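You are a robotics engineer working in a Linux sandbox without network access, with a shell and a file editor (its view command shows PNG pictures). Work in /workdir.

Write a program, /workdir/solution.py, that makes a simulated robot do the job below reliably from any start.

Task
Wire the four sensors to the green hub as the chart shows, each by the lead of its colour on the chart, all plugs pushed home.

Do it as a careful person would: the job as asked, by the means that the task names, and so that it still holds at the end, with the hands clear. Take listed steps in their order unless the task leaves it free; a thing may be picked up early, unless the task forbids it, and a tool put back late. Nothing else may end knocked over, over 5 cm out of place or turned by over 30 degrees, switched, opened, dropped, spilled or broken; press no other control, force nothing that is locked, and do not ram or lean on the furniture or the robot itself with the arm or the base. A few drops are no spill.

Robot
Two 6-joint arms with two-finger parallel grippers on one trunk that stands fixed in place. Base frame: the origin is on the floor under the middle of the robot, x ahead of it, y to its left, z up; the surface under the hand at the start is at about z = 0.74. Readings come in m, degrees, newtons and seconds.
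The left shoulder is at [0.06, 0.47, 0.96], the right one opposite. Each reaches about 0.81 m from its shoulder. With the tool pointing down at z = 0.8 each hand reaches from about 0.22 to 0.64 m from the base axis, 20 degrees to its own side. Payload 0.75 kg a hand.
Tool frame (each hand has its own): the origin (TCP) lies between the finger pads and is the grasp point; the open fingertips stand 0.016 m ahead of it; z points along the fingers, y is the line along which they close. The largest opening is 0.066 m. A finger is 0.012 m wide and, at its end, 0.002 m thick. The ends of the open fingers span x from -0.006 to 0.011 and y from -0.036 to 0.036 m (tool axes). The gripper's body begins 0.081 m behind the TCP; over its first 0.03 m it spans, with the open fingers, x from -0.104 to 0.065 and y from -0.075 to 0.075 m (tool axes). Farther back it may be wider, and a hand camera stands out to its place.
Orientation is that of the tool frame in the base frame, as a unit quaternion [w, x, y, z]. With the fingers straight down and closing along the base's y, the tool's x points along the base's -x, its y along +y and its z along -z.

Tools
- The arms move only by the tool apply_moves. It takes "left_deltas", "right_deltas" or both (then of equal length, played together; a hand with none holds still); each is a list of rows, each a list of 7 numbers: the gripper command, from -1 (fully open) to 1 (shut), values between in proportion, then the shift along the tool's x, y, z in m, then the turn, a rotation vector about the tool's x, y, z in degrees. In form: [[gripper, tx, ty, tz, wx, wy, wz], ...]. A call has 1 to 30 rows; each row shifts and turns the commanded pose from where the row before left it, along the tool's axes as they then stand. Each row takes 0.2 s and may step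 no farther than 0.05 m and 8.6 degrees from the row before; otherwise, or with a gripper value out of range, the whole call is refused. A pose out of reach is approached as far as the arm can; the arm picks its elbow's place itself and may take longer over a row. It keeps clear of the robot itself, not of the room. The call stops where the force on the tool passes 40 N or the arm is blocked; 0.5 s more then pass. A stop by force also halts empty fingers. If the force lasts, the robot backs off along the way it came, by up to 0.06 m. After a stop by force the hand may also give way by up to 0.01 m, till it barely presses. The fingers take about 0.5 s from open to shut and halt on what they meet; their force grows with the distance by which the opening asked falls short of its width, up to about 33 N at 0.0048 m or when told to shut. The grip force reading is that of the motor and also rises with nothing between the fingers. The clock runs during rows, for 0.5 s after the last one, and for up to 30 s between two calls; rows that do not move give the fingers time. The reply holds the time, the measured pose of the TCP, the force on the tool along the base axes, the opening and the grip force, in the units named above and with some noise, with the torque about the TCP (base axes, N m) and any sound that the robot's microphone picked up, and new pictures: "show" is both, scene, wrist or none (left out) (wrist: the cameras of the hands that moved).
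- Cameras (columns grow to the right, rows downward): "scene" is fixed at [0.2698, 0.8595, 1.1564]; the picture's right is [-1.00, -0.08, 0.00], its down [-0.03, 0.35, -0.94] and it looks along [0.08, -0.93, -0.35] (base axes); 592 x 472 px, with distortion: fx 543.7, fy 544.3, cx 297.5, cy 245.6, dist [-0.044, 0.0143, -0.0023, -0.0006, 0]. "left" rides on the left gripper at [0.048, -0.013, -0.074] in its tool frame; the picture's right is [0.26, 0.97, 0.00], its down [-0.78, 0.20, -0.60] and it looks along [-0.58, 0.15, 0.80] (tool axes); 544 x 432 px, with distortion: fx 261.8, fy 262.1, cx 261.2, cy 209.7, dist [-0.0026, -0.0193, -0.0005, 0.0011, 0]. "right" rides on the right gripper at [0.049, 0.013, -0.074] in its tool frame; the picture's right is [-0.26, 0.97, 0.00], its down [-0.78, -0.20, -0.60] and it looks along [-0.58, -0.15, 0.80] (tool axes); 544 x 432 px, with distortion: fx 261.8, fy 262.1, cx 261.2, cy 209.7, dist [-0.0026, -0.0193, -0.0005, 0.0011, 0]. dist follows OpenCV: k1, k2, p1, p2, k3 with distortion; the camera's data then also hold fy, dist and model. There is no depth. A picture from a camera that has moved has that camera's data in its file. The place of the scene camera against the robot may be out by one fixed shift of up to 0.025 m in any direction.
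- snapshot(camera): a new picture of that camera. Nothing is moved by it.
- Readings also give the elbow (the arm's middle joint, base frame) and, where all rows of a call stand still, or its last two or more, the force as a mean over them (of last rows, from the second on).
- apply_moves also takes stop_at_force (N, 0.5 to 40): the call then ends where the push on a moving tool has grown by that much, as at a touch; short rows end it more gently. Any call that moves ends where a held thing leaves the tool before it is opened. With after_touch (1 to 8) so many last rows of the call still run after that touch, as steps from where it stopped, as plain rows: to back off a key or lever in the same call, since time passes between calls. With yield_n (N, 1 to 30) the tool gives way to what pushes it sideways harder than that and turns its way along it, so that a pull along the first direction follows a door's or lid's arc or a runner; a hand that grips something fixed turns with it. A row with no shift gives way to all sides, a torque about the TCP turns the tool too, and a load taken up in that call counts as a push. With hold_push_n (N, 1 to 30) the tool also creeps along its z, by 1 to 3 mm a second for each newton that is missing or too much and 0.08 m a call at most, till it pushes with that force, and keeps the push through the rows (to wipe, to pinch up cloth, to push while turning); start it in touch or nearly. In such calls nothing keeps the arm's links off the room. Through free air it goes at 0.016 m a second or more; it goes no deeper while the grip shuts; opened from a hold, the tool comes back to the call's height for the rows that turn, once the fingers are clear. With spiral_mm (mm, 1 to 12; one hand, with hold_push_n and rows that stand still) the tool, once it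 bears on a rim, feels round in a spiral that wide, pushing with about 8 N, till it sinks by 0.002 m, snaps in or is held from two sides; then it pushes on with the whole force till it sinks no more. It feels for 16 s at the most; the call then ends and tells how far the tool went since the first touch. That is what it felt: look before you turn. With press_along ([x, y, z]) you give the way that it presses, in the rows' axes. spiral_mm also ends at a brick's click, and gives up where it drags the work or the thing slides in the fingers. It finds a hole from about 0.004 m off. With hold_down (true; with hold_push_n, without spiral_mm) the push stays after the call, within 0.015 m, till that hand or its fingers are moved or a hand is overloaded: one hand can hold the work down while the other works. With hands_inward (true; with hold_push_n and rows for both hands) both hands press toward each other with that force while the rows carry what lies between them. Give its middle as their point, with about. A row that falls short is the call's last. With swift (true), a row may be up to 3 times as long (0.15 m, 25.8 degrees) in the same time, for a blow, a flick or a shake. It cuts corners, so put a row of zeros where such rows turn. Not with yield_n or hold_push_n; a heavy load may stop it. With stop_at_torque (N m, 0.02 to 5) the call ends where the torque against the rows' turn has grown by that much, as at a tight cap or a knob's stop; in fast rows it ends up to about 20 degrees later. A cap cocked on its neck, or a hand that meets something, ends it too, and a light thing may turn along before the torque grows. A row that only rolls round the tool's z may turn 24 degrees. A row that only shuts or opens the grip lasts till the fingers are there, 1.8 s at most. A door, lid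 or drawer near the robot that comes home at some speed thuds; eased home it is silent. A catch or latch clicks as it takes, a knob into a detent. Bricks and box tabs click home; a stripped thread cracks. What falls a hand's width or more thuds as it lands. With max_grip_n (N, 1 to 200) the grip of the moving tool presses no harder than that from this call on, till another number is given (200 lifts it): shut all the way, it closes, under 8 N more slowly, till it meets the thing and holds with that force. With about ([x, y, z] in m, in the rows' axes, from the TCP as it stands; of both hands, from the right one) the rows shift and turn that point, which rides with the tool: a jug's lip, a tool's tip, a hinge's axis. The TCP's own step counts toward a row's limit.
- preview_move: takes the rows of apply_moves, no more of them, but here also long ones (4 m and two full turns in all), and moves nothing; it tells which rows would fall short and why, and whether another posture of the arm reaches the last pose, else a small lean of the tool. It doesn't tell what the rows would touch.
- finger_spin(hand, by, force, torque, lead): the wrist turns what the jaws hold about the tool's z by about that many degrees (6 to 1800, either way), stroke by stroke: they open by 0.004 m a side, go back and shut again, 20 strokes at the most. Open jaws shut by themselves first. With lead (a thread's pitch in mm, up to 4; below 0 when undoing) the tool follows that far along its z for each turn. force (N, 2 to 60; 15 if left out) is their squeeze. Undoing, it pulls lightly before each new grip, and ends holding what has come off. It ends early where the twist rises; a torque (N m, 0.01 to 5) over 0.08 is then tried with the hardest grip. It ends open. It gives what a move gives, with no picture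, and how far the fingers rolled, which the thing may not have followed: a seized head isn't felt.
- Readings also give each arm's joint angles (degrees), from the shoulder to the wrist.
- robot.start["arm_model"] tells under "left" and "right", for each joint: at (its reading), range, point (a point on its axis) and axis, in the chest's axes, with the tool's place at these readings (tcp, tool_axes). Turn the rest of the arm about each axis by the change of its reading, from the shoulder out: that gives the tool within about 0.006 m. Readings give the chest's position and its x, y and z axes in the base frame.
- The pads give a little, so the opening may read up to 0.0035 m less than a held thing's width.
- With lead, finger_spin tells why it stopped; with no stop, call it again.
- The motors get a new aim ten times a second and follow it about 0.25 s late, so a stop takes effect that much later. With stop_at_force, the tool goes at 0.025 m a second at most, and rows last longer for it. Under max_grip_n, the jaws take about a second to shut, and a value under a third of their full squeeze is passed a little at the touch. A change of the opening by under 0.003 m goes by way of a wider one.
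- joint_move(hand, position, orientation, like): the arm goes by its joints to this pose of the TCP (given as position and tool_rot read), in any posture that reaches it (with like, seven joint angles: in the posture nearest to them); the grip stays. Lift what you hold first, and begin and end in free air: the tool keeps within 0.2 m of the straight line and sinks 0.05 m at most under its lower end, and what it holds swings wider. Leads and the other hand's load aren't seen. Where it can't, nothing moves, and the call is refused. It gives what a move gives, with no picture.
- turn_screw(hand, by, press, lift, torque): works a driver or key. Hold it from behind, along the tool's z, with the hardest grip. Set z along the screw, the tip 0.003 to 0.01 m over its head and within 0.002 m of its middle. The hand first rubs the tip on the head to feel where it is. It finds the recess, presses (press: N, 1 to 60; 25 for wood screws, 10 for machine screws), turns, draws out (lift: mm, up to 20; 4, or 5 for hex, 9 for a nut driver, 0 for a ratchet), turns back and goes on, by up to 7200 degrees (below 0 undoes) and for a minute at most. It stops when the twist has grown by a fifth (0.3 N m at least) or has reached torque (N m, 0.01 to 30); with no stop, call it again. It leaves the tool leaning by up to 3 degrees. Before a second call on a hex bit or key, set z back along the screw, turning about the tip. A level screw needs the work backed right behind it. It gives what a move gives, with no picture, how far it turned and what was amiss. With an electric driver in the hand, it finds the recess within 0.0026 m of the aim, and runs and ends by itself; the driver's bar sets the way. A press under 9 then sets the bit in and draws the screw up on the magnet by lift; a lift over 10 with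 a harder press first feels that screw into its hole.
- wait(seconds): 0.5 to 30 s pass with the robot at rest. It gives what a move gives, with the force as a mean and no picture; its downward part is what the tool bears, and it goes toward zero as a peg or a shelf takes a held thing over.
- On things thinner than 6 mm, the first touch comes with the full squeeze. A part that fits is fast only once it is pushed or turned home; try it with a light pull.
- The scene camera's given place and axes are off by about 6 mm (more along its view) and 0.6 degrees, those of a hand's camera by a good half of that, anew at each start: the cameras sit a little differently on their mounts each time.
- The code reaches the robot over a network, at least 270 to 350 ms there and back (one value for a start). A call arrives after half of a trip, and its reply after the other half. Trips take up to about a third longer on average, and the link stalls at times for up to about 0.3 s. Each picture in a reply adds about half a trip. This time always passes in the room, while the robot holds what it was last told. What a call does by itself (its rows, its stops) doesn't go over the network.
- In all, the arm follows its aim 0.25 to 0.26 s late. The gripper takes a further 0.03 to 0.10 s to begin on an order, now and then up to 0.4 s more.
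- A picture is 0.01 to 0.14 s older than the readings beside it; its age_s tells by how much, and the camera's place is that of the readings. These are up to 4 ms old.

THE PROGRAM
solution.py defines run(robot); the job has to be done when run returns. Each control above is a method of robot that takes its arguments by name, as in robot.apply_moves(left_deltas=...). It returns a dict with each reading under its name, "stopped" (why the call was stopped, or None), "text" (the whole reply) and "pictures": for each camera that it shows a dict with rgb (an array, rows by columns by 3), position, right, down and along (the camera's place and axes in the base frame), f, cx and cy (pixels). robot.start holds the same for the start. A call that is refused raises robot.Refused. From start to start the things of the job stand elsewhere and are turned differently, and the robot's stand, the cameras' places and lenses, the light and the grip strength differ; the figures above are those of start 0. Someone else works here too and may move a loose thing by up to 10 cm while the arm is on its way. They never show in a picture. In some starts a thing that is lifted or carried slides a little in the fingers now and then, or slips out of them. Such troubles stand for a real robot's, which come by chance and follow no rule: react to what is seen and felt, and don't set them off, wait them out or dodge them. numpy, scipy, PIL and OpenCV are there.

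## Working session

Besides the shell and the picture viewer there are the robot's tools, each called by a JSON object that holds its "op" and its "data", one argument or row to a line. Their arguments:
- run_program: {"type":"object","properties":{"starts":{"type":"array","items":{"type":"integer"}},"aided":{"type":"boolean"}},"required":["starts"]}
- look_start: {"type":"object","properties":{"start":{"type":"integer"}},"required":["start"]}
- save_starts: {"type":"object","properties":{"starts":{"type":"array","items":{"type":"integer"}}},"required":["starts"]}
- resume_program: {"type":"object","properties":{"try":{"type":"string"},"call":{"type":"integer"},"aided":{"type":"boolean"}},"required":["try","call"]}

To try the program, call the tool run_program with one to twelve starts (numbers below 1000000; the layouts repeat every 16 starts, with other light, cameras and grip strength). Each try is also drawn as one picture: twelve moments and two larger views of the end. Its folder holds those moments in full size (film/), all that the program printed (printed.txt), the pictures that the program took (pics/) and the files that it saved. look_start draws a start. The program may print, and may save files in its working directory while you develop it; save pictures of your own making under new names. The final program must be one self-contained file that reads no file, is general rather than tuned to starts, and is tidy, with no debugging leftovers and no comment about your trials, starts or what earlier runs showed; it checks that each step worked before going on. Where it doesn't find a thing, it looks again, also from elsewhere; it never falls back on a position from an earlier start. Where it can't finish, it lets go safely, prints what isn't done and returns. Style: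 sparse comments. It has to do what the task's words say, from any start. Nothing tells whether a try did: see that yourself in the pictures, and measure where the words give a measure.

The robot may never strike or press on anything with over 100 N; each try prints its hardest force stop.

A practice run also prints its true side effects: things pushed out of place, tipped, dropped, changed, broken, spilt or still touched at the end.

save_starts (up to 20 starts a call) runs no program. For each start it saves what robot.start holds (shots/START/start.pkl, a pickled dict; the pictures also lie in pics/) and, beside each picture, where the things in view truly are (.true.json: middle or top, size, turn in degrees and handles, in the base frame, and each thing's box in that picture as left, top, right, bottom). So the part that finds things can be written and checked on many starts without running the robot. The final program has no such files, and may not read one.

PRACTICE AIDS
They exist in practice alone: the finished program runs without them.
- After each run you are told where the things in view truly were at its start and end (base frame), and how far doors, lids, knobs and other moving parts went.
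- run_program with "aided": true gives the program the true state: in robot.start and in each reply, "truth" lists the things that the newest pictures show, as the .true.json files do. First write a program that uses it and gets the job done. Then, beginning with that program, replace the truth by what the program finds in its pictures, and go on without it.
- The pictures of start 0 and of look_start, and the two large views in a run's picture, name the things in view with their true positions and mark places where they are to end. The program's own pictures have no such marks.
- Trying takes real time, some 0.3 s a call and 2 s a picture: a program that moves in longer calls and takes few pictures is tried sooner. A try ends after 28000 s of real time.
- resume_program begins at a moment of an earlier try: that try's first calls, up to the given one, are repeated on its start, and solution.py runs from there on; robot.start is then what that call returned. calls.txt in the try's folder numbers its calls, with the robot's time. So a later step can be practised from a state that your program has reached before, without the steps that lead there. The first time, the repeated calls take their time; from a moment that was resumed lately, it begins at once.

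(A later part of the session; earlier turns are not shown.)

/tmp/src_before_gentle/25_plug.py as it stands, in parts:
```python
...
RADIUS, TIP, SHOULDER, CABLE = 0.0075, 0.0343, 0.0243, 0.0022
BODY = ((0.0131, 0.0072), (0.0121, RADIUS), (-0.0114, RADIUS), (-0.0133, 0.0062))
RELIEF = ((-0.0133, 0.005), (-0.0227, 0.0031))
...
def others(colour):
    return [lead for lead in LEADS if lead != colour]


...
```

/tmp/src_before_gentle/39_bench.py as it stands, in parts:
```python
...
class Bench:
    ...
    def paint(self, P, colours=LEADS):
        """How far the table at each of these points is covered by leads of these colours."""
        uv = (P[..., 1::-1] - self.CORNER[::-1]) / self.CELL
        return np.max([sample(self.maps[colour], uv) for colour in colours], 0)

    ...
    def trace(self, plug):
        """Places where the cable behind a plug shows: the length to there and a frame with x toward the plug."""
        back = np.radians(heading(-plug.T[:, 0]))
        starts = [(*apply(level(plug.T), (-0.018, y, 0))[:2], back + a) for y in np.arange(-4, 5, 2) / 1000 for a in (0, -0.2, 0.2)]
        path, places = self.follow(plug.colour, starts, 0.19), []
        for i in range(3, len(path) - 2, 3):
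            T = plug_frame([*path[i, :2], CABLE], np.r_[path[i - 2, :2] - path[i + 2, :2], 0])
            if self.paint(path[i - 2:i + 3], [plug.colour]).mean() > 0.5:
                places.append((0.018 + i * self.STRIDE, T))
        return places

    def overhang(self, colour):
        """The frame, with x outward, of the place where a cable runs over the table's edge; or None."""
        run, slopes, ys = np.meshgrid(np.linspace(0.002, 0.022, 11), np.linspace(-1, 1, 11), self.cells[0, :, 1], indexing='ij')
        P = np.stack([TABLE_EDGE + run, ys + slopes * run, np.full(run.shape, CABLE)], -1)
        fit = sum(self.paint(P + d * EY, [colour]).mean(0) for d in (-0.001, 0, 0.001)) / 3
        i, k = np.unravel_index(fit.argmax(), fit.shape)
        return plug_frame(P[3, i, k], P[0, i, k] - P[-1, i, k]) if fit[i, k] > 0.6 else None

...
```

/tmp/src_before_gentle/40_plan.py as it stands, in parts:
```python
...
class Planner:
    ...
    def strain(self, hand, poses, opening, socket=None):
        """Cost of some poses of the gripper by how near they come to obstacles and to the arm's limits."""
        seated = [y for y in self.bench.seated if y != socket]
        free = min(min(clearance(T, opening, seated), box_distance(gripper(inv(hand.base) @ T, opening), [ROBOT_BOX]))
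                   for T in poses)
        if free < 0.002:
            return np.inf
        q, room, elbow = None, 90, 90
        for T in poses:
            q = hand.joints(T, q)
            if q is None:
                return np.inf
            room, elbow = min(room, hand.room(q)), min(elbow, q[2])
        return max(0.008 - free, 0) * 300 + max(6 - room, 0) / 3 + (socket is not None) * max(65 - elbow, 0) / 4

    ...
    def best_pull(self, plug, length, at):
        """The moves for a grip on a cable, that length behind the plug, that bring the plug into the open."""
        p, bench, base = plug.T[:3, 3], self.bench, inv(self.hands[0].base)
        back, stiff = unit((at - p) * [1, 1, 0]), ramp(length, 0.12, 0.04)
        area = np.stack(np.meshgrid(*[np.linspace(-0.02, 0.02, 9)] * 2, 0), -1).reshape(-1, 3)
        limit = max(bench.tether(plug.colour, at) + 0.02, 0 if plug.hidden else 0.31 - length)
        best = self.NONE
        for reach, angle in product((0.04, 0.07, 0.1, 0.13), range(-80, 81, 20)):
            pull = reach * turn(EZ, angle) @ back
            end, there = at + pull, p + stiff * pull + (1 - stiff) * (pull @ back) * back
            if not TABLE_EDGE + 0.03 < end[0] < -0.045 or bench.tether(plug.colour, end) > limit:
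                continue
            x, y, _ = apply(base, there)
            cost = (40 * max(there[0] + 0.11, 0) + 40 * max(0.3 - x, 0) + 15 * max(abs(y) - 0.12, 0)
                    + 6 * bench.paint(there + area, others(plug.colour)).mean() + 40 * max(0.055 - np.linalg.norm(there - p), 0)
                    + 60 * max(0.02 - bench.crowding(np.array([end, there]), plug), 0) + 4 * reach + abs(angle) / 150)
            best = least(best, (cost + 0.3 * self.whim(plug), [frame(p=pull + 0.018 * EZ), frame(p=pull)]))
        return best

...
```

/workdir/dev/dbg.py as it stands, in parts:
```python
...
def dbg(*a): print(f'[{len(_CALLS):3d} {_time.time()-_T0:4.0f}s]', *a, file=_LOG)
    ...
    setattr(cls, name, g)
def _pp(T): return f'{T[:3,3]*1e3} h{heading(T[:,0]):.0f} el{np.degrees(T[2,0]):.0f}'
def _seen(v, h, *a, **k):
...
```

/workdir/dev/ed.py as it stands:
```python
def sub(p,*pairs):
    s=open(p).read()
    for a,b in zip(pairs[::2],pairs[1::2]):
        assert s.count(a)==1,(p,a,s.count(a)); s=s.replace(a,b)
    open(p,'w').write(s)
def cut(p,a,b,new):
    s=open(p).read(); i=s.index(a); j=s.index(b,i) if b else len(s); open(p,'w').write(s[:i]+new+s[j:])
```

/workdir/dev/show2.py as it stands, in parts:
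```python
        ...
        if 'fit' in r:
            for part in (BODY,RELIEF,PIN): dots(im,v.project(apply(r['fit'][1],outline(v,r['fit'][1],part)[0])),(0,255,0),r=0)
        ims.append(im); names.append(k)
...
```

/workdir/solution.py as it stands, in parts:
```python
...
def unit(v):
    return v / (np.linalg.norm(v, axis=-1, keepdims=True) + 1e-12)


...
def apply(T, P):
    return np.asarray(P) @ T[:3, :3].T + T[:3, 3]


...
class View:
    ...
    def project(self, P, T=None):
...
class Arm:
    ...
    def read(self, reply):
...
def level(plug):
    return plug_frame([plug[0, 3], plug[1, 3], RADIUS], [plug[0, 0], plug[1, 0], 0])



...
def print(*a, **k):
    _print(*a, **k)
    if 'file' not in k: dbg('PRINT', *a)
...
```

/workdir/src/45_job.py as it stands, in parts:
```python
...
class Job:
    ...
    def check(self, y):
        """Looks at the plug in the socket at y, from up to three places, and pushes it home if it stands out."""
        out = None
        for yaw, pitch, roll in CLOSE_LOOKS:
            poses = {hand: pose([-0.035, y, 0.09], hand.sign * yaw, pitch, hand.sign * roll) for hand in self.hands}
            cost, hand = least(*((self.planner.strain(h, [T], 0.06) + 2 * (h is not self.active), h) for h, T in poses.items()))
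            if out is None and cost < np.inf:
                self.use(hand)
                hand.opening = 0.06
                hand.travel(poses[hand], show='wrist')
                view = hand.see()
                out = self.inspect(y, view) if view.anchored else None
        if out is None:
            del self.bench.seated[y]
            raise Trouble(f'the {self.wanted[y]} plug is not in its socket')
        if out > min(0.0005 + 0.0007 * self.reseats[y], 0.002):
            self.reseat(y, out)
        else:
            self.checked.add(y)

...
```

```bash
cd /workdir && cat src/25_plug.py src/27_chart.py
```

```text
# ---------------------------------------------------------------- plugs
# Plug frame: origin in the middle of the coloured body, x toward the pin. Profiles are (x, radius).

LEADS = ('yellow', 'pink', 'teal', 'black')
RADIUS, TIP, SHOULDER, CABLE = 0.0075, 0.0343, 0.0243, 0.0022
BODY = ((0.0131, 0.0072), (0.0121, RADIUS), (-0.0114, RADIUS), (-0.0133, 0.0062))
RELIEF = ((-0.0133, 0.005), (-0.0227, 0.0031))
COLLAR = ((SHOULDER, 0.0062), (SHOULDER - 0.001, 0.0072), (0.0133, 0.0072))
PIN = ((TIP, 0.0026), (TIP - 0.0012, 0.0037), (SHOULDER, 0.0037))
# How far a fit may shift and turn a plug that lies on the table.
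LYING = (0.004, 0.004, 0.001, 1e-4, 0.03, 0.2)


def others(colour):
    return [lead for lead in LEADS if lead != colour]


def plug_frame(p, axis):
    x = unit(np.asarray(axis, float))
    y = unit(np.cross(EZ, x))
    return frame(np.column_stack([x, y, np.cross(x, y)]), p)


def outline(view, T, profile, spacing=2.5):
    """Points round a part's outline: plug frame places, outward picture normals, and the polygon."""
    a = np.linspace(0, 2 * np.pi, 40, endpoint=False)
    P = np.vstack([np.c_[np.full(len(a), x), r * np.cos(a), r * np.sin(a)] for x, r in profile])
    uv = view.project(apply(T, P)).astype(np.float32)
    k = cv2.convexHull(uv, returnPoints=False)[:, 0]
    k = np.r_[k, k[0]]
    sides = np.diff(uv[k], axis=0)
    run = np.r_[0, np.cumsum(np.linalg.norm(sides, axis=1) + 1e-6)]
    s = np.arange(0, run[-1], max(spacing, run[-1] / 90))
    i = np.searchsorted(run, s, side='right') - 1
    t = ((s - run[i]) / (run[i + 1] - run[i]))[:, None]
    n = unit(sides[i] @ [[0, -1], [1, 0]])
    n *= np.sign(((uv[k[i]] - uv.mean(0)) * n).sum(1))[:, None]
    return P[k[i]] * (1 - t) + P[k[i + 1]] * t, n, uv[k]


def within(polygon, uv, margin=0.0):
    return np.array([cv2.pointPolygonTest(polygon, (float(u), float(v)), True) > -margin for u, v in uv], bool)


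def fit_plug(view, colour, T0, spread, held=False, spans=(5, 3, 2, 2)):
    """Refines a plug's frame from its coloured outline. Gives it and the share of the outline that fits."""
    if colour == 'black':
        tint, fine = -0.8 * np.log(view.hi + 15), -view.hi
    else:
        fine = (view.hi - view.lo) * ramp(np.abs(wrap(view.hue - HUES[colour][0])), 40, 20)
        tint = np.sqrt(fine + 10) / 10
    T, x = T0, np.zeros(7)
    for span in spans:
        (Pb, nb, body), (Pr, nr, relief) = outline(view, T, BODY), outline(view, T, RELIEF)
        kb = ~within(relief, view.project(apply(T, Pb)), 1) & ~(held & (np.abs(Pb[:, 0]) < 0.009))
        kr = ~within(body, view.project(apply(T, Pr)), 1) & (Pr[:, 0] > -0.022)
        P, n = np.vstack([Pb[kb], Pr[kr]]), np.vstack([nb[kb], nr[kr]])
        at = view.project(apply(T, P))
        ts = np.arange(-span, span + 0.01, 0.25)
        line = at[:, None] + n[:, None] * ts[:, None]
        g, drop = (sample(image, line - n[:, None]) - sample(image, line + n[:, None]) for image in (tint, fine))
        g *= ramp(sample(view.mask(colour), line - 2.5 * n[:, None]), 0, 0.4)
        if not held:
            g *= sample(view.clear, line, 0)
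        k = np.argmax(g * (1 - 0.3 * (ts / span) ** 2), axis=1)
        drop *= np.abs(ts - ts[k, None]) < 1.6
        w = np.maximum(drop - 0.75 * drop.max(1, keepdims=True), 0) + 1e-9
        ok, e = g[np.arange(len(k)), k] > 0.1, at + n * (w @ ts / w.sum(1))[:, None]
        if ok.sum() < 8:
            return T0, 0.0
        # x[6]: light and blur make an outline seem to swell or shrink all round
        x, _ = robust_fit(lambda x: ((view.project(apply(T0 @ step(x[:6]), P[ok])) - e[ok]) * n[ok]).sum(1) + x[6],
                          x, np.r_[spread, 0.3], span / 3)
        T = T0 @ step(x[:6])
    miss = np.abs(((view.project(apply(T, P)) - e) * n).sum(1) + x[6])
    return T, float(np.mean(ok & (miss < 1.3)))


def plug_seeds(view, paint, allowed):
    """Table places where a patch of paint is about as thick as a plug."""
    patches, peaks = (paint * view.clear > 0.5).astype(np.uint8), []
    for gleam in (3, 15):
        whole = cv2.morphologyEx(patches, cv2.MORPH_CLOSE, cv2.getStructuringElement(cv2.MORPH_ELLIPSE, (gleam, gleam)))
        thick = cv2.distanceTransform(whole, cv2.DIST_L2, 5)
        rows, cols = np.nonzero((thick >= max(2.5, gleam / 2)) & (thick >= cv2.dilate(thick, np.ones((5, 5)))))
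        peaks += list(np.c_[cols, rows, thick[rows, cols]])
    if not peaks:
        return []
    spots = view.on_level(np.array(peaks)[:, :2], RADIUS)
    size = np.array(peaks)[:, 2] * apply(inv(view.T), spots)[:, 2] / view.K[0, 0]
    keep = (size > 0.0036) & (size < 0.017) & allowed(spots)
    seeds = []
    for p in spots[keep][np.argsort(np.abs(size[keep] - RADIUS))]:
        if all(np.linalg.norm(p - s) > 0.007 for s in seeds):
            seeds.append(p)
    return seeds[:40]


# Probes round a plug: x, y, weight, and which way the body's near or far end hides them.
PROBES = np.array([(x, y, 1.0 if y else 0.5, 0) for x in (-0.01, -0.004, 0.004, 0.01) for y in (-0.0055, 0, 0.0055)]
                  + [(x, 0, 1.2, -1) for x in (-0.016, -0.02, -0.026)]
                  + [(0.018, y, -1.5, 1) for y in (-0.004, 0, 0.004)] + [(0.025, 0, -1.5, 1)]
                  + [(x, y, -0.6, 0) for x in (-0.008, 0, 0.008) for y in (-0.0105, 0.0105)]
                  + [(-0.021, y, -0.8, -1) for y in (-0.007, 0.007)])


def find_plugs(view, colour, allowed):
    """Plugs of a colour that lie on the table where allowed(points) holds: a list of (score, frame)."""
    paint = view.lead(colour)
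    smooth = cv2.GaussianBlur(paint * view.clear, (0, 0), 0.8)
    yaws = np.radians(np.arange(0, 360, 10))
    axis = np.c_[np.cos(yaws), np.sin(yaws), 0 * yaws][:, None]
    along, across = (g.reshape(-1, 1) for g in np.meshgrid(np.arange(-9, 10, 3) / 1000, np.arange(-4.5, 5, 1.5) / 1000))
    shifts = along * axis + across * np.cross(EZ, axis)
    x, y, weight, end = PROBES.T
    found = []
    for seed in plug_seeds(view, paint, allowed):
        sight = unit(seed - view.T[:3, 3])
        lean = np.minimum(np.abs(axis @ sight), 0.9)
        probes = (x + end * RADIUS * lean / np.sqrt(1 - lean ** 2))[..., None] * axis + y[:, None] * unit(np.cross(axis, sight))
        uv = view.project(seed + shifts[:, :, None] + probes[:, None])
        scores = sample(smooth, uv, 0) @ weight / weight[weight > 0].sum()
        i, k = np.unravel_index(scores.argmax(), scores.shape)
        if scores[i, k] < 0.4:
            continue
        T, share = fit_plug(view, colour, plug_frame(seed + shifts[i, k], axis[i, 0]), LYING)
        metal = apply(T, [(x, y, z) for x in (0.017, 0.021) for y, z in ((-0.004, 0.005), (0, 0.006), (0.004, 0.005))])
        if share > 0.35 and sample(view.clear * (1 - smooth), view.project(metal), 0).mean() > 0.4:
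            found.append((scores[i, k] + share, T))
    plugs = []
    for score, T in sorted(found, key=lambda f: -f[0]):
        if all(np.linalg.norm(T[:3, 3] - U[:3, 3]) > 0.0125 for _, U in plugs):
            plugs.append((score, T))
    return plugs


def hide_plug(view, T):
    """Takes a plug's silhouette out of the picture's clear part."""
    if apply(inv(view.T), T[:3, 3])[2] > 0.05:
        cover(view.clear, outline(view, T, ((TIP + 0.001, 0.005), (SHOULDER, 0.009), (-0.014, 0.009), (-0.025, 0.005)))[2])


def overlaid(view, colour, T):
    """The share of a plug's body that the cables of other leads hide."""
    uv = view.project(apply(T, [(x, y, 0.003) for x in np.linspace(-0.006, 0.011, 12) for y in np.linspace(-0.005, 0.005, 7)]))
    masks = [view.lead(c) * (view.clear * (view.sat < 0.3) if c == 'black' else 1) for c in others(colour)]
    return sample(np.max(masks, 0), uv).mean()


def pinched(view, tool):
    """The leads whose cables come out from between the shut fingers."""
    lines = [[(x0 + x, y + slope * x, z) for x in np.linspace(0, reach, 5)]
             for z in np.arange(0.016, -0.025, -0.002) for y in (-0.002, 0, 0.002) for slope in (-0.3, 0, 0.3)
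             for x0, reach in [(0.012, 0.012) if z > 0.009 else (0.012 - z / 6, 0.006)]]
    uv = view.project(apply(tool, lines))
    masks = {lead: view.lead(lead) * (view.clear * view.mask(lead) if lead == 'black' else 1) for lead in LEADS}
    return [lead for lead in LEADS if sample(masks[lead], uv).mean(1).max() > 0.7]


# ---------------------------------------------------------------- the chart
# Each row shows a tag in the sensor's colour, a line in the lead's colour and the port's digit on a green square.

DIGITS = {1: [[(8, 6), (12, 4), (12, 20)], [(7, 20), (17, 20)]],
          2: [[(7, 6), (11, 4), (15, 5), (17, 8), (15, 12), (7, 20), (17, 20)]],
          3: [[(7, 5), (12, 4), (16, 6), (16, 9), (11, 12), (16, 14), (17, 17), (13, 20), (7, 19)]],
          4: [[(15, 20), (15, 4), (13, 4), (6, 15), (18, 15)]]}


def digit_likeness(ink):
    """How like each of the digits a patch of ink is."""
    def pattern(image):
        rows, cols = np.nonzero(image > 0.5)
        box = cv2.resize(image[rows.min():rows.max() + 1, cols.min():cols.max() + 1], (14, 20), interpolation=cv2.INTER_AREA)
        box = cv2.GaussianBlur(box, (0, 0), 0.8)
        return unit((box - box.mean()).ravel())

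    drawn = (cv2.polylines(np.zeros((100, 100), np.float32), [4 * np.array(s) for s in strokes], False, 1, 14)
             for strokes in DIGITS.values())
    return np.array([pattern(image) @ pattern(ink) for image in drawn])


class Chart:
    """Gathers from any number of pictures which sensor and which port each lead's line joins."""

    # The leaning plane behind the rail, in mm cells, upright as a reader sees it.
    UP, ACROSS = np.mgrid[0.33:0:-0.001, 0.48:-0.48:-0.001]
    PLANE = np.dstack([0.15 + 0.5 * UP, ACROSS, 0.866 * UP])

    def __init__(self):
        self.sensors, self.ports = np.zeros((4, 4)), np.zeros((4, 4))

    def note(self, view):
        uv = view.project(self.PLANE).astype(np.float32)

        def flat(image):
            return cv2.remap(image, uv, None, cv2.INTER_LINEAR)

        clear = view.clear.copy()
        for box in RAIL_BOXES:
            cover(clear, view.project(np.stack(np.meshgrid(*np.reshape(box, (3, 2))), -1).reshape(-1, 3)))
        clear = flat(clear) > 0.99
        if clear.mean() < 0.1:
            return
        white = flat(view.lo) / np.percentile(flat(view.lo)[clear], 97)
        paper = ramp(white, 0.65, 0.8) * clear
        inks = {colour: flat(view.mask(colour)) * clear for colour in HUES}
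        neutral = ramp(flat(view.sat), 0.3, 0.2) * (white < 0.8) * clear
        for i, lead in enumerate(LEADS):
            line = self.find_line(neutral * ramp(white, 0.7, 0.5) if lead == 'black' else inks[lead], paper)
            if line is None:
                continue
            left, right, way = line
            tag = left + np.stack(np.meshgrid(np.arange(-45, -5), np.arange(-12, 13)), -1) @ [way, (0, 1)]
            dark = ramp(np.percentile(sample(white, tag), 20), 0.5, 0.4)
            tags = {'black': neutral * dark, 'grey': neutral * (1 - dark), **inks}
            shares = np.array([sample(tags[colour], tag).mean() for colour in SENSORS])
            if sample(clear * 1.0, tag).mean() > 0.95 and shares.max() > 0.4:
                self.sensors[i] += shares
            digit = self.cut_digit(inks['green'], white, clear, right + 20 * way)
            if digit is not None and (likeness := digit_likeness(digit)).max() > 0.5:
                self.ports[i] += likeness

    @staticmethod
    def find_line(ink, paper):
        """The two ends and the direction of a thin, nearly level line of this ink on paper; or None."""
        thin = (ink * np.roll(paper, 7, 0) * np.roll(paper, -7, 0)).astype(np.float32)
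        found = []
        for slope in np.linspace(-0.24, 0.24, 17):
            kernel = cv2.line(np.zeros((31, 121), np.float32), (0, 15 - round(60 * slope)), (120, 15 + round(60 * slope)), 1, 2)
            _, score, _, at = cv2.minMaxLoc(cv2.filter2D(thin, -1, kernel / kernel.sum()))
            found.append((score, at, slope))
        score, at, slope = max(found)
        if score < 0.4:
            return None
        way, ends = np.array([1, slope]), []
        for side in (-1, 1):
            p, across = np.array(at, float), np.outer(np.arange(-3, 4), (0, 1))
            while (w := sample(ink, p + 2 * side * way + across)).max() > 0.3 and sample(paper, p[None] + (0, 8))[0] > 0.3:
                p += 2 * side * way + 0.3 * w @ across / w.sum()
            ends.append(p)
        return *ends, unit(ends[1] - ends[0])

    @staticmethod
    def cut_digit(green, white, clear, near):
        """The white ink on the green square at this place, if all of it shows."""
        squares = cv2.morphologyEx((green > 0.5).astype(np.uint8), cv2.MORPH_CLOSE, np.ones((1, 37)))
        for hull in map(cv2.convexHull, cv2.findContours(squares, cv2.RETR_EXTERNAL, cv2.CHAIN_APPROX_SIMPLE)[0]):
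            if 600 < cv2.contourArea(hull) < 4000 and within(hull, [near])[0]:
                square = cv2.fillConvexPoly(np.zeros(green.shape, np.uint8), hull, 1)
                ink = (ramp(white, 0.45, 0.8) * cv2.erode(square, np.ones((5, 5)))).astype(np.float32)
                if (ink > 0.5).sum() > 80 and clear[cv2.dilate((ink > 0.5).astype(np.uint8), np.ones((9, 9))) > 0].all():
                    return ink
        return None

    def wiring(self):
        """The lead for each socket, by the socket's y; None while any row is in doubt."""
        wanted = {}
        for votes, sockets in ((self.sensors, SENSORS), (self.ports, PORTS)):
            (second, _), (first, order) = sorted((votes[range(4), p].sum(), p) for p in permutations(range(4)))[-2:]
            if first - second < 0.35:
                return None
            wanted.update({list(sockets.values())[k]: lead for k, lead in zip(order, LEADS)})
        return wanted
```

```bash
cd /workdir && grep -l Traceback runs/*/dbg.txt; python3 - <<'E'
exec(open('/workdir/dev/ed.py').read())
sub('src/45_job.py','''self.planner.strain(h, [T], 0.06) + 2 * (h is not self.active), h) for h, T in poses.items()))''',
'''self.planner.strain(h, [T], 0.06, y) + 2 * (h is not self.active), h)
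                                 for h, T in poses.items()))''')
sub('src/40_plan.py','''"""Cost of some poses of the gripper by how near they come to obstacles and to the arm's limits."""
''','''"""Cost of some poses of the gripper by how near they come to obstacles and to the arm's limits.

        At a socket a stretched arm costs too: its joints' friction alone reads as most of the force limit.
        """
''')
E
dev/build.sh; python3 -m pyflakes solution.py 2>&1 | head; python3 -c "import ast;ast.parse(open('solution.py').read())"; awk 'length>125{print FILENAME": "FNR": "length}' solution.py; grep -nE "open\(|pickle|truth|dbg" solution.py; sed -n '/def check/,/def reseat/p' solution.py
```

```text
runs/010_start3/dbg.txt
python3.13: No module named pyflakes
solution.py: 462: 128
solution.py: 487: 127
solution.py: 571: 128
solution.py: 1091: 132
solution.py: 1101: 128
solution.py: 1241: 128
    def check(self, y):
        """Looks at the plug in the socket at y, from up to three places, and pushes it home if it stands out."""
        out = None
        for yaw, pitch, roll in CLOSE_LOOKS:
            poses = {hand: pose([-0.035, y, 0.09], hand.sign * yaw, pitch, hand.sign * roll) for hand in self.hands}
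            cost, hand = least(*((self.planner.strain(h, [T], 0.06, y) + 2 * (h is not self.active), h)
                                 for h, T in poses.items()))
            if out is None and cost < np.inf:
                self.use(hand)
                hand.opening = 0.06
                hand.travel(poses[hand], show='wrist')
                view = hand.see()
                out = self.inspect(y, view) if view.anchored else None
        if out is None:
            del self.bench.seated[y]
            raise Trouble(f'the {self.wanted[y]} plug is not in its socket')
        if out > min(0.0005 + 0.0007 * self.reseats[y], 0.002):
            self.reseat(y, out)
        else:
            self.checked.add(y)

    def reseat(self, y, out):
```

```bash
cd /workdir && python3 - <<'E'
exec(open('/workdir/dev/ed.py').read())
sub('src/25_plug.py','''        probes = (x + end * RADIUS * lean / np.sqrt(1 - lean ** 2))[..., None] * axis + y[:, None] * unit(np.cross(axis, sight))
''','''        hidden = end * RADIUS * lean / np.sqrt(1 - lean ** 2)
        probes = (x + hidden)[..., None] * axis + y[:, None] * unit(np.cross(axis, sight))
''','''    uv = view.project(apply(T, [(x, y, 0.003) for x in np.linspace(-0.006, 0.011, 12) for y in np.linspace(-0.005, 0.005, 7)]))
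''','''    uv = view.project(apply(T, list(product(np.linspace(-0.006, 0.011, 12), np.linspace(-0.005, 0.005, 7), [0.003]))))
''')
sub('src/27_chart.py','''            kernel = cv2.line(np.zeros((31, 121), np.float32), (0, 15 - round(60 * slope)), (120, 15 + round(60 * slope)), 1, 2)
''','''            rise = round(60 * slope)
            kernel = cv2.line(np.zeros((31, 121), np.float32), (0, 15 - rise), (120, 15 + rise), 1, 2)
''')
sub('src/39_bench.py','''        starts = [(*apply(level(plug.T), (-0.018, y, 0))[:2], back + a) for y in np.arange(-4, 5, 2) / 1000 for a in (0, -0.2, 0.2)]
''','''        starts = [(*apply(level(plug.T), (-0.018, y, 0))[:2], back + a)
                  for y in np.arange(-4, 5, 2) / 1000 for a in (0, -0.2, 0.2)]
''','''        run, slopes, ys = np.meshgrid(np.linspace(0.002, 0.022, 11), np.linspace(-1, 1, 11), self.cells[0, :, 1], indexing='ij')
''','''        run, slopes, ys = np.meshgrid(np.linspace(0.002, 0.022, 11), np.linspace(-1, 1, 11), self.cells[0, :, 1],
                                      indexing='ij')
''')
sub('src/40_plan.py','''                    + 6 * bench.paint(there + area, others(plug.colour)).mean() + 40 * max(0.055 - np.linalg.norm(there - p), 0)
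''','''                    + 6 * bench.paint(there + area, others(plug.colour)).mean()
                    + 40 * max(0.055 - np.linalg.norm(there - p), 0)
''')
E
dev/build.sh; python3 - <<'E'
import ast,re,collections
s=open('/workdir/solution.py').read(); t=ast.parse(s)
defs=set()
for n in ast.walk(t):
    if isinstance(n,(ast.FunctionDef,ast.ClassDef)): defs.add(n.name)
    elif isinstance(n,ast.Name) and isinstance(n.ctx,ast.Store) and n.id.isupper() and len(n.id)>2: defs.add(n.id)
    elif isinstance(n,ast.alias): defs.add(n.asname or n.name)
    elif isinstance(n,ast.Attribute) and isinstance(n.ctx,ast.Store): defs.add(n.attr)
print([d for d in defs if len(re.findall(r'\b'+re.escape(d)+r'\b',s))<2])
E
grep -n "\.edges" solution.py; cp solution.py /tmp/final_v1.py
```

```text
['PIN', 'COLLAR']
803:            T, info, view.edges = fit
```

```bash
cd /workdir && python3 - <<'E'
exec(open('/workdir/dev/ed.py').read())
sub('src/25_plug.py','''COLLAR = ((SHOULDER, 0.0062), (SHOULDER - 0.001, 0.0072), (0.0133, 0.0072))
PIN = ((TIP, 0.0026), (TIP - 0.0012, 0.0037), (SHOULDER, 0.0037))
''','')
sub('src/35_hand.py','T, info, view.edges = fit','T, info, _ = fit')
sub('dev/dbg.py','def _pp(T)','''_fit_rail = fit_rail
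def fit_rail(view, *a, **k):
    r = _fit_rail(view, *a, **k); view.edges = r and r[2]; return r
def _pp(T)''')
sub('dev/show2.py','(BODY,RELIEF,PIN)','(BODY,RELIEF,((TIP, 0.0026), (TIP - 0.0012, 0.0037), (SHOULDER, 0.0037)))')
E
dev/build.sh; python3 -c "
import importlib.util as u
s=u.spec_from_file_location('s','/workdir/solution.py'); m=u.module_from_spec(s); s.loader.exec_module(m); print('ok')"; cp solution.py /tmp/final_v1.py; md5sum solution.py; wc -l solution.py
```

```text
ok
09bbb6d7152e9732111182ffb89562a2  solution.py
1745 solution.py
```

{"op": "run_program", "data": {
  "starts": [100,101,102,103,104,105,106,107]
}}

```text
start 100: the program ran to its end; ended at 1261 s after 447 calls; force stops 0; side effects: none; picture: runs/027_start100/film.png
truly, at the start (base frame, m): pink lead middle [0.269, 0.104, 0.743]; pink plug middle [0.284, -0.032, 0.747], turned -163.0 degrees; pink plug middle [0.33, -0.018, 0.747], turned -163.0 degrees; teal lead middle [0.413, -0.321, 0.744]; teal plug middle [0.409, -0.187, 0.747], turned 173.0 degrees; teal plug middle [0.454, -0.189, 0.748], turned 168.0 degrees; yellow lead middle [0.395, 0.178, 0.743]; yellow plug middle [0.395, 0.042, 0.748], turned 17.0 degrees; yellow plug middle [0.442, 0.05, 0.748], turned 11.0 degrees; black lead middle [0.354, -0.363, 0.744]; black plug middle [0.311, -0.229, 0.747], turned 9.0 degrees; black plug middle [0.361, -0.232, 0.747], turned 10.0 degrees
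truly, at the end (base frame, m): pink lead middle [0.405, 0.101, 0.767]; pink plug middle [0.504, -0.04, 0.782], turned -86.0 degrees; pink plug middle [0.504, 0.195, 0.782], turned -94.0 degrees; teal lead middle [0.417, -0.056, 0.766]; teal plug middle [0.504, 0.094, 0.782], turned 93.0 degrees; teal plug middle [0.504, -0.123, 0.782], turned 85.0 degrees; yellow lead middle [0.384, -0.101, 0.758]; yellow plug middle [0.504, -0.214, 0.781], turned -102.0 degrees; yellow plug middle [0.504, 0.003, 0.781], turned 97.0 degrees; black lead middle [0.41, -0.156, 0.768]; black plug middle [0.504, -0.081, 0.782], turned -87.0 degrees; black plug middle [0.504, -0.314, 0.782], turned -91.0 degrees; trial cell middle [0.399, -0.604, 0.756], turned -90.0 degrees; trial cell middle [0.399, -0.646, 0.756], turned -90.0 degrees; sliding gripper head middle [0.555, -0.618, 0.828], slid to 0.0 (shut 0.0, open 0.149); round lot divider middle [0.399, -0.688, 0.756], turned -90.0 degrees
truly, parts that move: sliding gripper head slides from 0 (shut) to 149 (open) mm: 0 at the start, 0 to 0 on the way, 0 at the end; brown mailer right inner wall turns from 90 (shut) to 0 (open) degrees: -0 at the start, -0 to -0 on the way, -0 at the end; brown mailer right front ear turns from 90 (shut) to 0 (open) degrees: -0 at the start, -0 to -0 on the way, -0 at the end; brown mailer right outer wall turns from 90 (shut) to 0 (open) degrees: -0 at the start, -0 to -0 on the way, -0 at the end; brown mailer right wall top turns from 90 (shut) to 0 (open) degrees: -0 at the start, -0 to -0 on the way, -0 at the end
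the teal cable is not where it was seen
the right hand was stopped: stopped in row 7 (right hand): the held thing left the tool; the commanded pose is now the measured one
the teal plug does not go into its socket
All eight plugs are home.

start 101: the program ran to its end; ended at 1264 s after 399 calls; force stops 0; side effects: none; picture: runs/027_start101/film.png
truly, at the start (base frame, m): pink lead middle [0.257, 0.22, 0.738]; pink plug middle [0.293, 0.088, 0.747], turned -153.0 degrees; pink plug middle [0.336, 0.11, 0.747], turned -153.0 degrees; teal lead middle [0.472, -0.337, 0.743]; teal plug middle [0.416, -0.213, 0.748], turned -164.0 degrees; teal plug middle [0.462, -0.2, 0.748], turned 16.0 degrees; yellow lead middle [0.375, 0.14, 0.743]; yellow plug middle [0.411, 0.008, 0.748], turned 33.0 degrees; yellow plug middle [0.454, 0.029, 0.748], turned 26.0 degrees; black lead middle [0.275, -0.269, 0.743]; black plug middle [0.28, -0.133, 0.748], turned -12.0 degrees; black plug middle [0.327, -0.143, 0.748], turned -5.0 degrees
truly, at the end (base frame, m): pink lead middle [0.413, 0.027, 0.769]; pink plug middle [0.504, -0.04, 0.782], turned -90.0 degrees; pink plug middle [0.504, 0.193, 0.782], turned -87.0 degrees; teal lead middle [0.394, -0.01, 0.766]; teal plug middle [0.504, -0.123, 0.783], turned -95.0 degrees; teal plug middle [0.504, 0.095, 0.782], turned 94.0 degrees; yellow lead middle [0.401, -0.077, 0.764]; yellow plug middle [0.504, -0.215, 0.782], turned -92.0 degrees; yellow plug middle [0.504, 0.003, 0.782], turned 90.0 degrees; black lead middle [0.385, -0.198, 0.761]; black plug middle [0.504, -0.081, 0.782], turned -124.0 degrees; black plug middle [0.504, -0.315, 0.781], turned -78.0 degrees; trial cell middle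 [0.399, -0.604, 0.756], turned -90.0 degrees; address label middle [0.572, 0.49, 0.815], turned -90.0 degrees; brown mailer right inner wall middle [0.459, 0.591, 0.741], turned to -0.0 degrees (shut 90.0, open 0.0); trial cell middle [0.399, -0.646, 0.756], turned -90.0 degrees
truly, parts that move: sliding gripper head slides from 0 (shut) to 149 (open) mm: 0 at the start, 0 to 0 on the way, 0 at the end; brown mailer right inner wall turns from 90 (shut) to 0 (open) degrees: -0 at the start, -0 to -0 on the way, -0 at the end; brown mailer right front ear turns from 90 (shut) to 0 (open) degrees: -0 at the start, -0 to -0 on the way, -0 at the end; brown mailer right outer wall turns from 90 (shut) to 0 (open) degrees: -0 at the start, -0 to -0 on the way, -0 at the end
the teal cable is not where it was seen
the teal plug is not in its socket
the teal plug is no longer where it was seen
the fingers did not close on the teal cable alone
All eight plugs are home.

start 102: the program ran to its end; ended at 1210 s after 391 calls; force stops 0; side effects: none; picture: runs/027_start102/film.png
truly, at the start (base frame, m): pink lead middle [0.322, 0.168, 0.743]; pink plug middle [0.291, 0.035, 0.748], turned 177.0 degrees; pink plug middle [0.339, 0.033, 0.748], turned -1.0 degrees; teal lead middle [0.481, -0.26, 0.746]; teal plug middle [0.431, -0.137, 0.748], turned -163.0 degrees; teal plug middle [0.476, -0.122, 0.748], turned 18.0 degrees; yellow lead middle [0.466, 0.158, 0.743]; yellow plug middle [0.398, 0.043, 0.748], turned -24.0 degrees; yellow plug middle [0.441, 0.023, 0.748], turned -25.0 degrees; black lead middle [0.395, -0.291, 0.743]; black plug middle [0.306, -0.187, 0.748], turned -150.0 degrees; black plug middle [0.348, -0.163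, 0.748], turned -151.0 degrees
truly, at the end (base frame, m): pink lead middle [0.385, 0.127, 0.763]; pink plug middle [0.504, 0.011, 0.782], turned 89.0 degrees; pink plug middle [0.504, 0.245, 0.782], turned -76.0 degrees; teal lead middle [0.381, 0.035, 0.76]; teal plug middle [0.504, 0.144, 0.782], turned 90.0 degrees; teal plug middle [0.504, -0.073, 0.782], turned 74.0 degrees; yellow lead middle [0.382, -0.058, 0.762]; yellow plug middle [0.504, -0.165, 0.783], turned -81.0 degrees; yellow plug middle [0.504, 0.054, 0.782], turned 89.0 degrees; black lead middle [0.385, -0.148, 0.762]; black plug middle [0.504, -0.031, 0.783], turned 97.0 degrees; black plug middle [0.504, -0.265, 0.782], turned -108.0 degrees; trial cell middle [0.399, -0.554, 0.756], turned -90.0 degrees; trial cell middle [0.399, -0.596, 0.756], turned -90.0 degrees; sliding gripper head middle [0.555, -0.568, 0.828], slid to 0.0 (shut 0.0, open 0.149); address label middle [0.572, 0.54, 0.815], turned -90.0 degrees
truly, parts that move: sliding gripper head slides from 0 (shut) to 149 (open) mm: 0 at the start, 0 to 0 on the way, 0 at the end; brown mailer right inner wall turns from 90 (shut) to 0 (open) degrees: -0 at the start, -0 to -0 on the way, -0 at the end; brown mailer right front ear turns from 90 (shut) to 0 (open) degrees: -0 at the start, -0 to -0 on the way, -0 at the end
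the yellow plug is no longer where it was seen
the yellow plug is not in its socket
the fingers did not close on the teal plug alone
All eight plugs are home.

start 103: the program ran to its end; ended at 874 s after 288 calls; force stops 0; side effects: none; picture: runs/027_start103/film.png
truly, at the start (base frame, m): pink lead middle [0.32, 0.261, 0.743]; pink plug middle [0.293, 0.127, 0.748], turned 178.0 degrees; pink plug middle [0.341, 0.126, 0.748], turned 1.0 degrees; teal lead middle [0.404, -0.107, 0.743]; teal plug middle [0.397, 0.029, 0.748], turned 172.0 degrees; teal plug middle [0.444, 0.025, 0.748], turned 165.0 degrees; yellow lead middle [0.468, 0.238, 0.743]; yellow plug middle [0.408, 0.117, 0.748], turned -17.0 degrees; yellow plug middle [0.454, 0.102, 0.748], turned -18.0 degrees; black lead middle [0.362, -0.219, 0.744]; black plug middle [0.313, -0.09, 0.748], turned 13.0 degrees; black plug middle [0.365, -0.083, 0.748], turned -18.0 degrees
truly, at the end (base frame, m): pink lead middle [0.385, 0.227, 0.762]; pink plug middle [0.504, 0.111, 0.782], turned -49.0 degrees; pink plug middle [0.504, 0.345, 0.782], turned -88.0 degrees; teal lead middle [0.382, 0.135, 0.763]; teal plug middle [0.504, 0.245, 0.782], turned 94.0 degrees; teal plug middle [0.504, 0.027, 0.782], turned -95.0 degrees; yellow lead middle [0.383, 0.048, 0.763]; yellow plug middle [0.504, -0.065, 0.782], turned -88.0 degrees; yellow plug middle [0.504, 0.153, 0.782], turned 88.0 degrees; black lead middle [0.385, -0.048, 0.762]; black plug middle [0.504, 0.069, 0.783], turned -100.0 degrees; black plug middle [0.504, -0.165, 0.782], turned -96.0 degrees; trial cell middle [0.399, -0.454, 0.756], turned -90.0 degrees; trial cell middle [0.399, -0.496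, 0.756], turned -90.0 degrees; round lot divider middle [0.399, -0.538, 0.756], turned -90.0 degrees; sliding gripper head middle [0.555, -0.468, 0.828], slid to 0.0 (shut 0.0, open 0.149)
truly, parts that move: sliding gripper head slides from 0 (shut) to 149 (open) mm: 0 at the start, 0 to 0 on the way, 0 at the end
the black plug is no longer where it was seen
All eight plugs are home.

start 104: the program ran to its end; ended at 1489 s after 548 calls; force stops 3, the hardest at 40 N; side effects: none; picture: runs/027_start104/film.png
truly, at the start (base frame, m): pink lead middle [0.331, 0.275, 0.743]; pink plug middle [0.291, 0.145, 0.748], turned 173.0 degrees; pink plug middle [0.339, 0.139, 0.748], turned -5.0 degrees; teal lead middle [0.458, -0.249, 0.743]; teal plug middle [0.435, -0.114, 0.748], turned 179.0 degrees; teal plug middle [0.483, -0.115, 0.748], turned 1.0 degrees; yellow lead middle [0.451, 0.168, 0.743]; yellow plug middle [0.363, 0.065, 0.748], turned -31.0 degrees; yellow plug middle [0.403, 0.039, 0.748], turned -32.0 degrees; black lead middle [0.331, -0.229, 0.743]; black plug middle [0.281, -0.102, 0.748], turned -169.0 degrees; black plug middle [0.328, -0.092, 0.748], turned -170.0 degrees
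truly, at the end (base frame, m): pink lead middle [0.391, 0.15, 0.76]; pink plug middle [0.504, 0.061, 0.781], turned -111.0 degrees; pink plug middle [0.504, 0.294, 0.782], turned 159.0 degrees; teal lead middle [0.42, 0.083, 0.769]; teal plug middle [0.504, 0.195, 0.782], turned 72.0 degrees; teal plug middle [0.504, -0.023, 0.781], turned 88.0 degrees; yellow lead middle [0.445, 0.013, 0.777]; yellow plug middle [0.504, 0.103, 0.782], turned 93.0 degrees; yellow plug middle [0.504, -0.116, 0.782], turned -83.0 degrees; black lead middle [0.385, -0.099, 0.762]; black plug middle [0.504, 0.019, 0.782], turned -95.0 degrees; black plug middle [0.504, -0.215, 0.782], turned -87.0 degrees; trial cell middle [0.399, -0.504, 0.756], turned -90.0 degrees; trial cell middle [0.399, -0.546, 0.756], turned -90.0 degrees; round lot divider middle [0.399, -0.588, 0.756], turned -90.0 degrees; sliding gripper head middle [0.555, -0.518, 0.828], slid to 0.0 (shut 0.0, open 0.149)
truly, parts that move: sliding gripper head slides from 0 (shut) to 149 (open) mm: 0 at the start, 0 to 0 on the way, 0 at the end; brown mailer right inner wall turns from 90 (shut) to 0 (open) degrees: -0 at the start, -0 to -0 on the way, -0 at the end
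the pink plug is not in its socket
the teal plug is no longer where it was seen
the black plug is no longer where it was seen
the black plug does not go into its socket
All eight plugs are home.

start 105: the program ran to its end; ended at 1394 s after 484 calls; force stops 3, the hardest at 40 N; side effects: none; picture: runs/027_start105/film.png
truly, at the start (base frame, m): pink lead middle [0.279, 0.183, 0.743]; pink plug middle [0.301, 0.049, 0.748], turned -161.0 degrees; pink plug middle [0.346, 0.065, 0.748], turned -173.0 degrees; teal lead middle [0.458, -0.12, 0.743]; teal plug middle [0.437, 0.014, 0.748], turned 179.0 degrees; teal plug middle [0.484, 0.014, 0.748], turned 1.0 degrees; yellow lead middle [0.468, 0.293, 0.743]; yellow plug middle [0.403, 0.175, 0.748], turned -22.0 degrees; yellow plug middle [0.447, 0.156, 0.748], turned -23.0 degrees; black lead middle [0.39, -0.14, 0.743]; black plug middle [0.353, -0.009, 0.748], turned -175.0 degrees; black plug middle [0.401, -0.004, 0.748], turned -176.0 degrees
truly, at the end (base frame, m): pink lead middle [0.385, 0.178, 0.761]; pink plug middle [0.504, 0.061, 0.782], turned -93.0 degrees; pink plug middle [0.504, 0.295, 0.782], turned 54.0 degrees; teal lead middle [0.382, 0.084, 0.761]; teal plug middle [0.504, 0.195, 0.782], turned -89.0 degrees; teal plug middle [0.504, -0.023, 0.782], turned 84.0 degrees; yellow lead middle [0.445, 0.004, 0.771]; yellow plug middle [0.504, -0.114, 0.782], turned -92.0 degrees; yellow plug middle [0.504, 0.103, 0.781], turned 100.0 degrees; black lead middle [0.385, -0.099, 0.763]; black plug middle [0.503, 0.019, 0.783], turned -97.0 degrees; black plug middle [0.504, -0.215, 0.782], turned 89.0 degrees; trial cell middle [0.399, -0.504, 0.756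], turned -90.0 degrees; trial cell middle [0.399, -0.546, 0.756], turned -90.0 degrees; round lot divider middle [0.399, -0.588, 0.756], turned -90.0 degrees; sliding gripper head middle [0.555, -0.518, 0.828], slid to 0.0 (shut 0.0, open 0.149)
truly, parts that move: sliding gripper head slides from 0 (shut) to 149 (open) mm: 0 at the start, 0 to 0 on the way, 0 at the end; brown mailer right inner wall turns from 90 (shut) to 0 (open) degrees: -0 at the start, -0 to -0 on the way, -0 at the end
the teal plug is no longer where it was seen
the left hand was stopped: stopped in row 7 (left hand): the held thing left the tool; the commanded pose is now the measured one
the fingers did not close on the black cable alone
the black plug does not go into its socket
the pink plug is no longer where it was seen
All eight plugs are home.

start 106: the program ran to its end; ended at 1097 s after 381 calls; force stops 1, the hardest at 40 N; side effects: none; picture: runs/027_start106/film.png
truly, at the start (base frame, m): pink lead middle [0.333, 0.222, 0.743]; pink plug middle [0.307, 0.088, 0.748], turned 179.0 degrees; pink plug middle [0.355, 0.087, 0.748], turned 1.0 degrees; teal lead middle [0.426, -0.108, 0.743]; teal plug middle [0.388, 0.023, 0.748], turned -172.0 degrees; teal plug middle [0.438, 0.029, 0.748], turned 2.0 degrees; yellow lead middle [0.422, 0.285, 0.743]; yellow plug middle [0.401, 0.15, 0.748], turned 8.0 degrees; yellow plug middle [0.449, 0.151, 0.748], turned 2.0 degrees; black lead middle [0.333, -0.133, 0.743]; black plug middle [0.284, -0.001, 0.748], turned -166.0 degrees; black plug middle [0.334, -0.001, 0.748], turned -169.0 degrees; address label middle [0.572, 0.59, 0.815], turned -90.0 degrees; wiring chart middle [0.768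, 0.159, 0.873], turned -98.0 degrees; label feeder middle [0.62, 0.59, 0.777], turned -90.0 degrees
truly, at the end (base frame, m): pink lead middle [0.385, 0.177, 0.762]; pink plug middle [0.504, 0.061, 0.782], turned -88.0 degrees; pink plug middle [0.504, 0.295, 0.782], turned 93.0 degrees; teal lead middle [0.424, 0.092, 0.818]; teal plug middle [0.504, 0.195, 0.782], turned -90.0 degrees; teal plug middle [0.504, -0.023, 0.781], turned 85.0 degrees; yellow lead middle [0.385, 0.001, 0.761]; yellow plug middle [0.504, -0.115, 0.782], turned 77.0 degrees; yellow plug middle [0.504, 0.103, 0.782], turned 100.0 degrees; black lead middle [0.404, -0.1, 0.764]; black plug middle [0.504, -0.215, 0.782], turned -102.0 degrees; black plug middle [0.504, 0.019, 0.782], turned -93.0 degrees; trial cell middle [0.399, -0.504, 0.756], turned -90.0 degrees; trial cell middle [0.399, -0.546, 0.756], turned -90.0 degrees; round lot divider middle [0.399, -0.588, 0.756], turned -90.0 degrees; sliding gripper head middle [0.555, -0.518, 0.828], slid to 0.0 (shut 0.0, open 0.149)
truly, parts that move: sliding gripper head slides from 0 (shut) to 149 (open) mm: 0 at the start, 0 to 0 on the way, 0 at the end; brown mailer right inner wall turns from 90 (shut) to 0 (open) degrees: -0 at the start, -0 to -0 on the way, -0 at the end
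the left hand was stopped: stopped in row 7 (left hand): the held thing left the tool; the commanded pose is now the measured one
the yellow plug has slid too far in the fingers
the teal plug is no longer where it was seen
the black plug is no longer where it was seen
All eight plugs are home.

start 107: the program ran to its end; ended at 1062 s after 347 calls; force stops 0; side effects: none; picture: runs/027_start107/film.png
truly, at the start (base frame, m): pink lead middle [0.375, 0.071, 0.744]; pink plug middle [0.295, -0.042, 0.748], turned 155.0 degrees; pink plug middle [0.34, -0.059, 0.747], turned 159.0 degrees; teal lead middle [0.403, -0.377, 0.743]; teal plug middle [0.404, -0.24, 0.748], turned 169.0 degrees; teal plug middle [0.451, -0.249, 0.748], turned -6.0 degrees; yellow lead middle [0.449, 0.144, 0.745]; yellow plug middle [0.438, 0.011, 0.747], turned 4.0 degrees; yellow plug middle [0.478, 0.01, 0.747], turned 4.0 degrees; black lead middle [0.413, -0.268, 0.744]; black plug middle [0.407, -0.156, 0.748], turned -156.0 degrees; black plug middle [0.451, -0.136, 0.748], turned -159.0 degrees; sliding gripper head middle [0.555, -0.668, 0.828], slid to 0.0 (shut 0.0, open 0.149); trial cell middle [0.399, -0.654, 0.756], turned -90.0 degrees; trial cell middle [0.399, -0.696, 0.756], turned -90.0 degrees; round lot divider middle [0.399, -0.738, 0.756], turned -90.0 degrees
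truly, at the end (base frame, m): pink lead middle [0.387, 0.028, 0.763]; pink plug middle [0.503, -0.089, 0.783], turned -66.0 degrees; pink plug middle [0.504, 0.145, 0.782], turned -92.0 degrees; teal lead middle [0.417, -0.067, 0.765]; teal plug middle [0.504, 0.045, 0.781], turned 88.0 degrees; teal plug middle [0.504, -0.173, 0.782], turned 84.0 degrees; yellow lead middle [0.384, -0.143, 0.762]; yellow plug middle [0.504, -0.265, 0.783], turned 52.0 degrees; yellow plug middle [0.504, -0.046, 0.781], turned 91.0 degrees; black lead middle [0.398, -0.22, 0.761]; black plug middle [0.504, -0.131, 0.783], turned 175.0 degrees; black plug middle [0.504, -0.365, 0.782], turned 137.0 degrees; address label middle [0.572, 0.44, 0.815], turned -90.0 degrees; brown mailer right inner wall middle [0.459, 0.541, 0.741], turned to -0.0 degrees (shut 90.0, open 0.0); brown mailer right wall top middle [0.459, 0.575, 0.741], turned to -0.0 degrees (shut 90.0, open 0.0); brown mailer right front ear middle [0.377, 0.622, 0.741], turned to -0.0 degrees (shut 90.0, open 0.0)
truly, parts that move: sliding gripper head slides from 0 (shut) to 149 (open) mm: 0 at the start, 0 to 0 on the way, 0 at the end; brown mailer right inner wall turns from 90 (shut) to 0 (open) degrees: -0 at the start, -0 to -0 on the way, -0 at the end; brown mailer right wall top turns from 90 (shut) to 0 (open) degrees: -0 at the start, -0 to -0 on the way, -0 at the end; brown mailer right front ear turns from 90 (shut) to 0 (open) degrees: -0 at the start, -0 to -0 on the way, -0 at the end
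the fingers did not close on the yellow plug alone
the fingers do not hold the yellow cable alone
the fingers did not close on the teal cable alone
the pink cable cannot be gripped
All eight plugs are home.
```

```bash
cd /workdir; cat > /tmp/pst.py <<'E'
import re,glob,sys,numpy as np
res=[]
for f in sorted(glob.glob('runs/0%s_start*/dbg.txt'%sys.argv[1])):
    cur=None; ev=''; reseat=False
    for l in open(f):
        t=l.split('] ',1)[-1].strip()
        if t=='reseat': reseat=True
        if t=='pick': reseat=False
        if t=='push': cur=[]; ev=''; res.append((f.split('/')[1],int(l[1:4]),reseat,cur)); continue
        if cur is None: continue
        if t.startswith('!!'): ev=('S' if 'snap' in t else '')+('X' if 'stopped' in t else '')
        elif t.startswith('press'):
            n=[float(x) for x in re.findall(r'-?\d+\.?\d*',t)]
            cur.append((n[0],n[1],np.linalg.norm(n[4:7]),ev)); ev=''
        elif t.startswith(('go','grasp')): cur=None
ok=[];bad=[]
for run,c,rs,cur in res:
    if rs or not cur: continue
    base=[p[2] for p in cur if p[0]==0]; base=base[-1] if base else 0
    s=[p for p in cur if 'S' in p[3]]
    if s: ok.append((base,s[0][0],'X' in s[0][3]))
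    else: bad.append((base,any('X' in p[3] for p in cur))); print(run,c,'base %.0f'%base,' '.join('%.1f@%.1f=%.0f%s'%p for p in cur if p[0]>0))
ok=np.array(ok);bad=np.array(bad)
for a in range(12,34,3):
    m=(ok[:,0]>=a)&(ok[:,0]<a+3); b=(bad[:,0]>=a)&(bad[:,0]<a+3)
    if m.any() or b.any(): print(a,'ok',m.sum(),'with stop',ok[m,2].sum(),'snap force',np.percentile(ok[m,1],[10,50,90]).round(1) if m.any() else '','bad',b.sum(),'stops',bad[b,1].sum())
E
python3 /tmp/pst.py '2[0-6]'
```

```text
020_start48 396 base 22 1.0@0.7=24 4.5@0.8=31 7.0@0.9=35 8.0@0.9=33
021_start53 93 base 14 1.0@-0.6=21 4.5@-0.4=23 8.0@-0.4=32
021_start53 107 base 14 1.0@-0.5=17 4.5@-0.4=29 7.7@-0.4=32
021_start53 121 base 14 1.0@-0.3=19 4.5@-0.2=27 8.0@-0.2=32
021_start53 149 base 16 1.0@-0.2=21 4.5@0.1=30 7.2@0.0=33
021_start53 163 base 16 1.0@-0.3=20 4.5@-0.1=29 7.7@0.1=25
021_start53 177 base 15 1.0@-0.3=17 4.5@-0.0=28 8.0@0.1=25
022_start53 293 base 18 1.0@3.1=20 4.5@6.5=26 8.0@8.8=35 9.0@8.8=37 10.0@9.2=39 11.0@8.9=3X
022_start53 310 base 18 1.0@1.8=18 4.5@6.2=24 8.0@9.0=27 11.5@9.7=27 15.0@9.9=34 16.3@9.7=3X
022_start53 327 base 19 1.0@2.2=19 4.5@6.1=22 8.0@8.6=34 9.2@8.7=37 10.2@8.9=31 12.5@8.8=3X
022_start54 165 base 17 1.0@1.0=20 4.5@1.2=29 7.8@1.4=34
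022_start54 179 base 17 1.0@1.2=20 4.5@1.7=31 6.7@1.8=21
022_start54 193 base 17 1.0@1.4=21 4.5@1.7=29 7.5@1.8=35
022_start54 221 base 15 1.0@0.7=13 4.5@2.5=28 8.0@2.3=32
022_start55 64 base 20 1.0@3.4=20 4.5@6.5=19 8.0@8.4=33 9.4@8.7=30 12.0@8.9=26 15.5@9.3=28 19.0@10.0=24 22.5@10.3=2X
023_start58 217 base 14 1.0@2.4=17 4.5@2.8=31 6.9@2.8=24 10.4@2.7=27 13.9@2.9=25 17.4@3.5=39 18.4@3.1=6X
023_start62 169 base 16 1.0@0.6=20 4.5@0.9=28 8.0@1.1=34
023_start65 27 base 13 1.0@2.1=16 4.5@6.4=24 8.0@10.0=25 11.5@11.7=29 14.8@11.8=28 18.3@11.9=35 19.3@12.1=25 22.8@12.2=32
026_start69 257 base 16 1.0@1.8=17 4.5@2.5=31 7.0@2.4=34
026_start70 211 base 17 1.0@1.6=19 4.5@2.1=29 7.6@2.2=33
026_start71 287 base 26 1.0@2.2=28 4.5@6.4=34 5.5@8.2=14X
026_start71 301 base 28 1.0@2.9=30 3.6@6.1=31 6.0@7.9=16X
026_start71 315 base 28 1.0@1.6=20 4.5@1.8=39 5.5@1.4=18X
026_start71 329 base 28 1.0@2.0=30 4.0@5.2=35 5.0@6.8=17X
026_start72 214 base 20 
12 ok 59 with stop 0.0 snap force [10.4 11.5 11.5] bad 5 stops 1.0
15 ok 67 with stop 0.0 snap force [ 8.  11.5 11.5] bad 11 stops 1.0
18 ok 80 with stop 1.0 snap force [ 9.1 11.  12.5] bad 4 stops 3.0
21 ok 44 with stop 1.0 snap force [ 7.2 10.  13.5] bad 1 stops 0.0
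24 ok 3 with stop 0.0 snap force [ 9.3 11.5 13.1] bad 1 stops 1.0
27 ok 0 with stop 0.0 snap force  bad 3 stops 3.0
```

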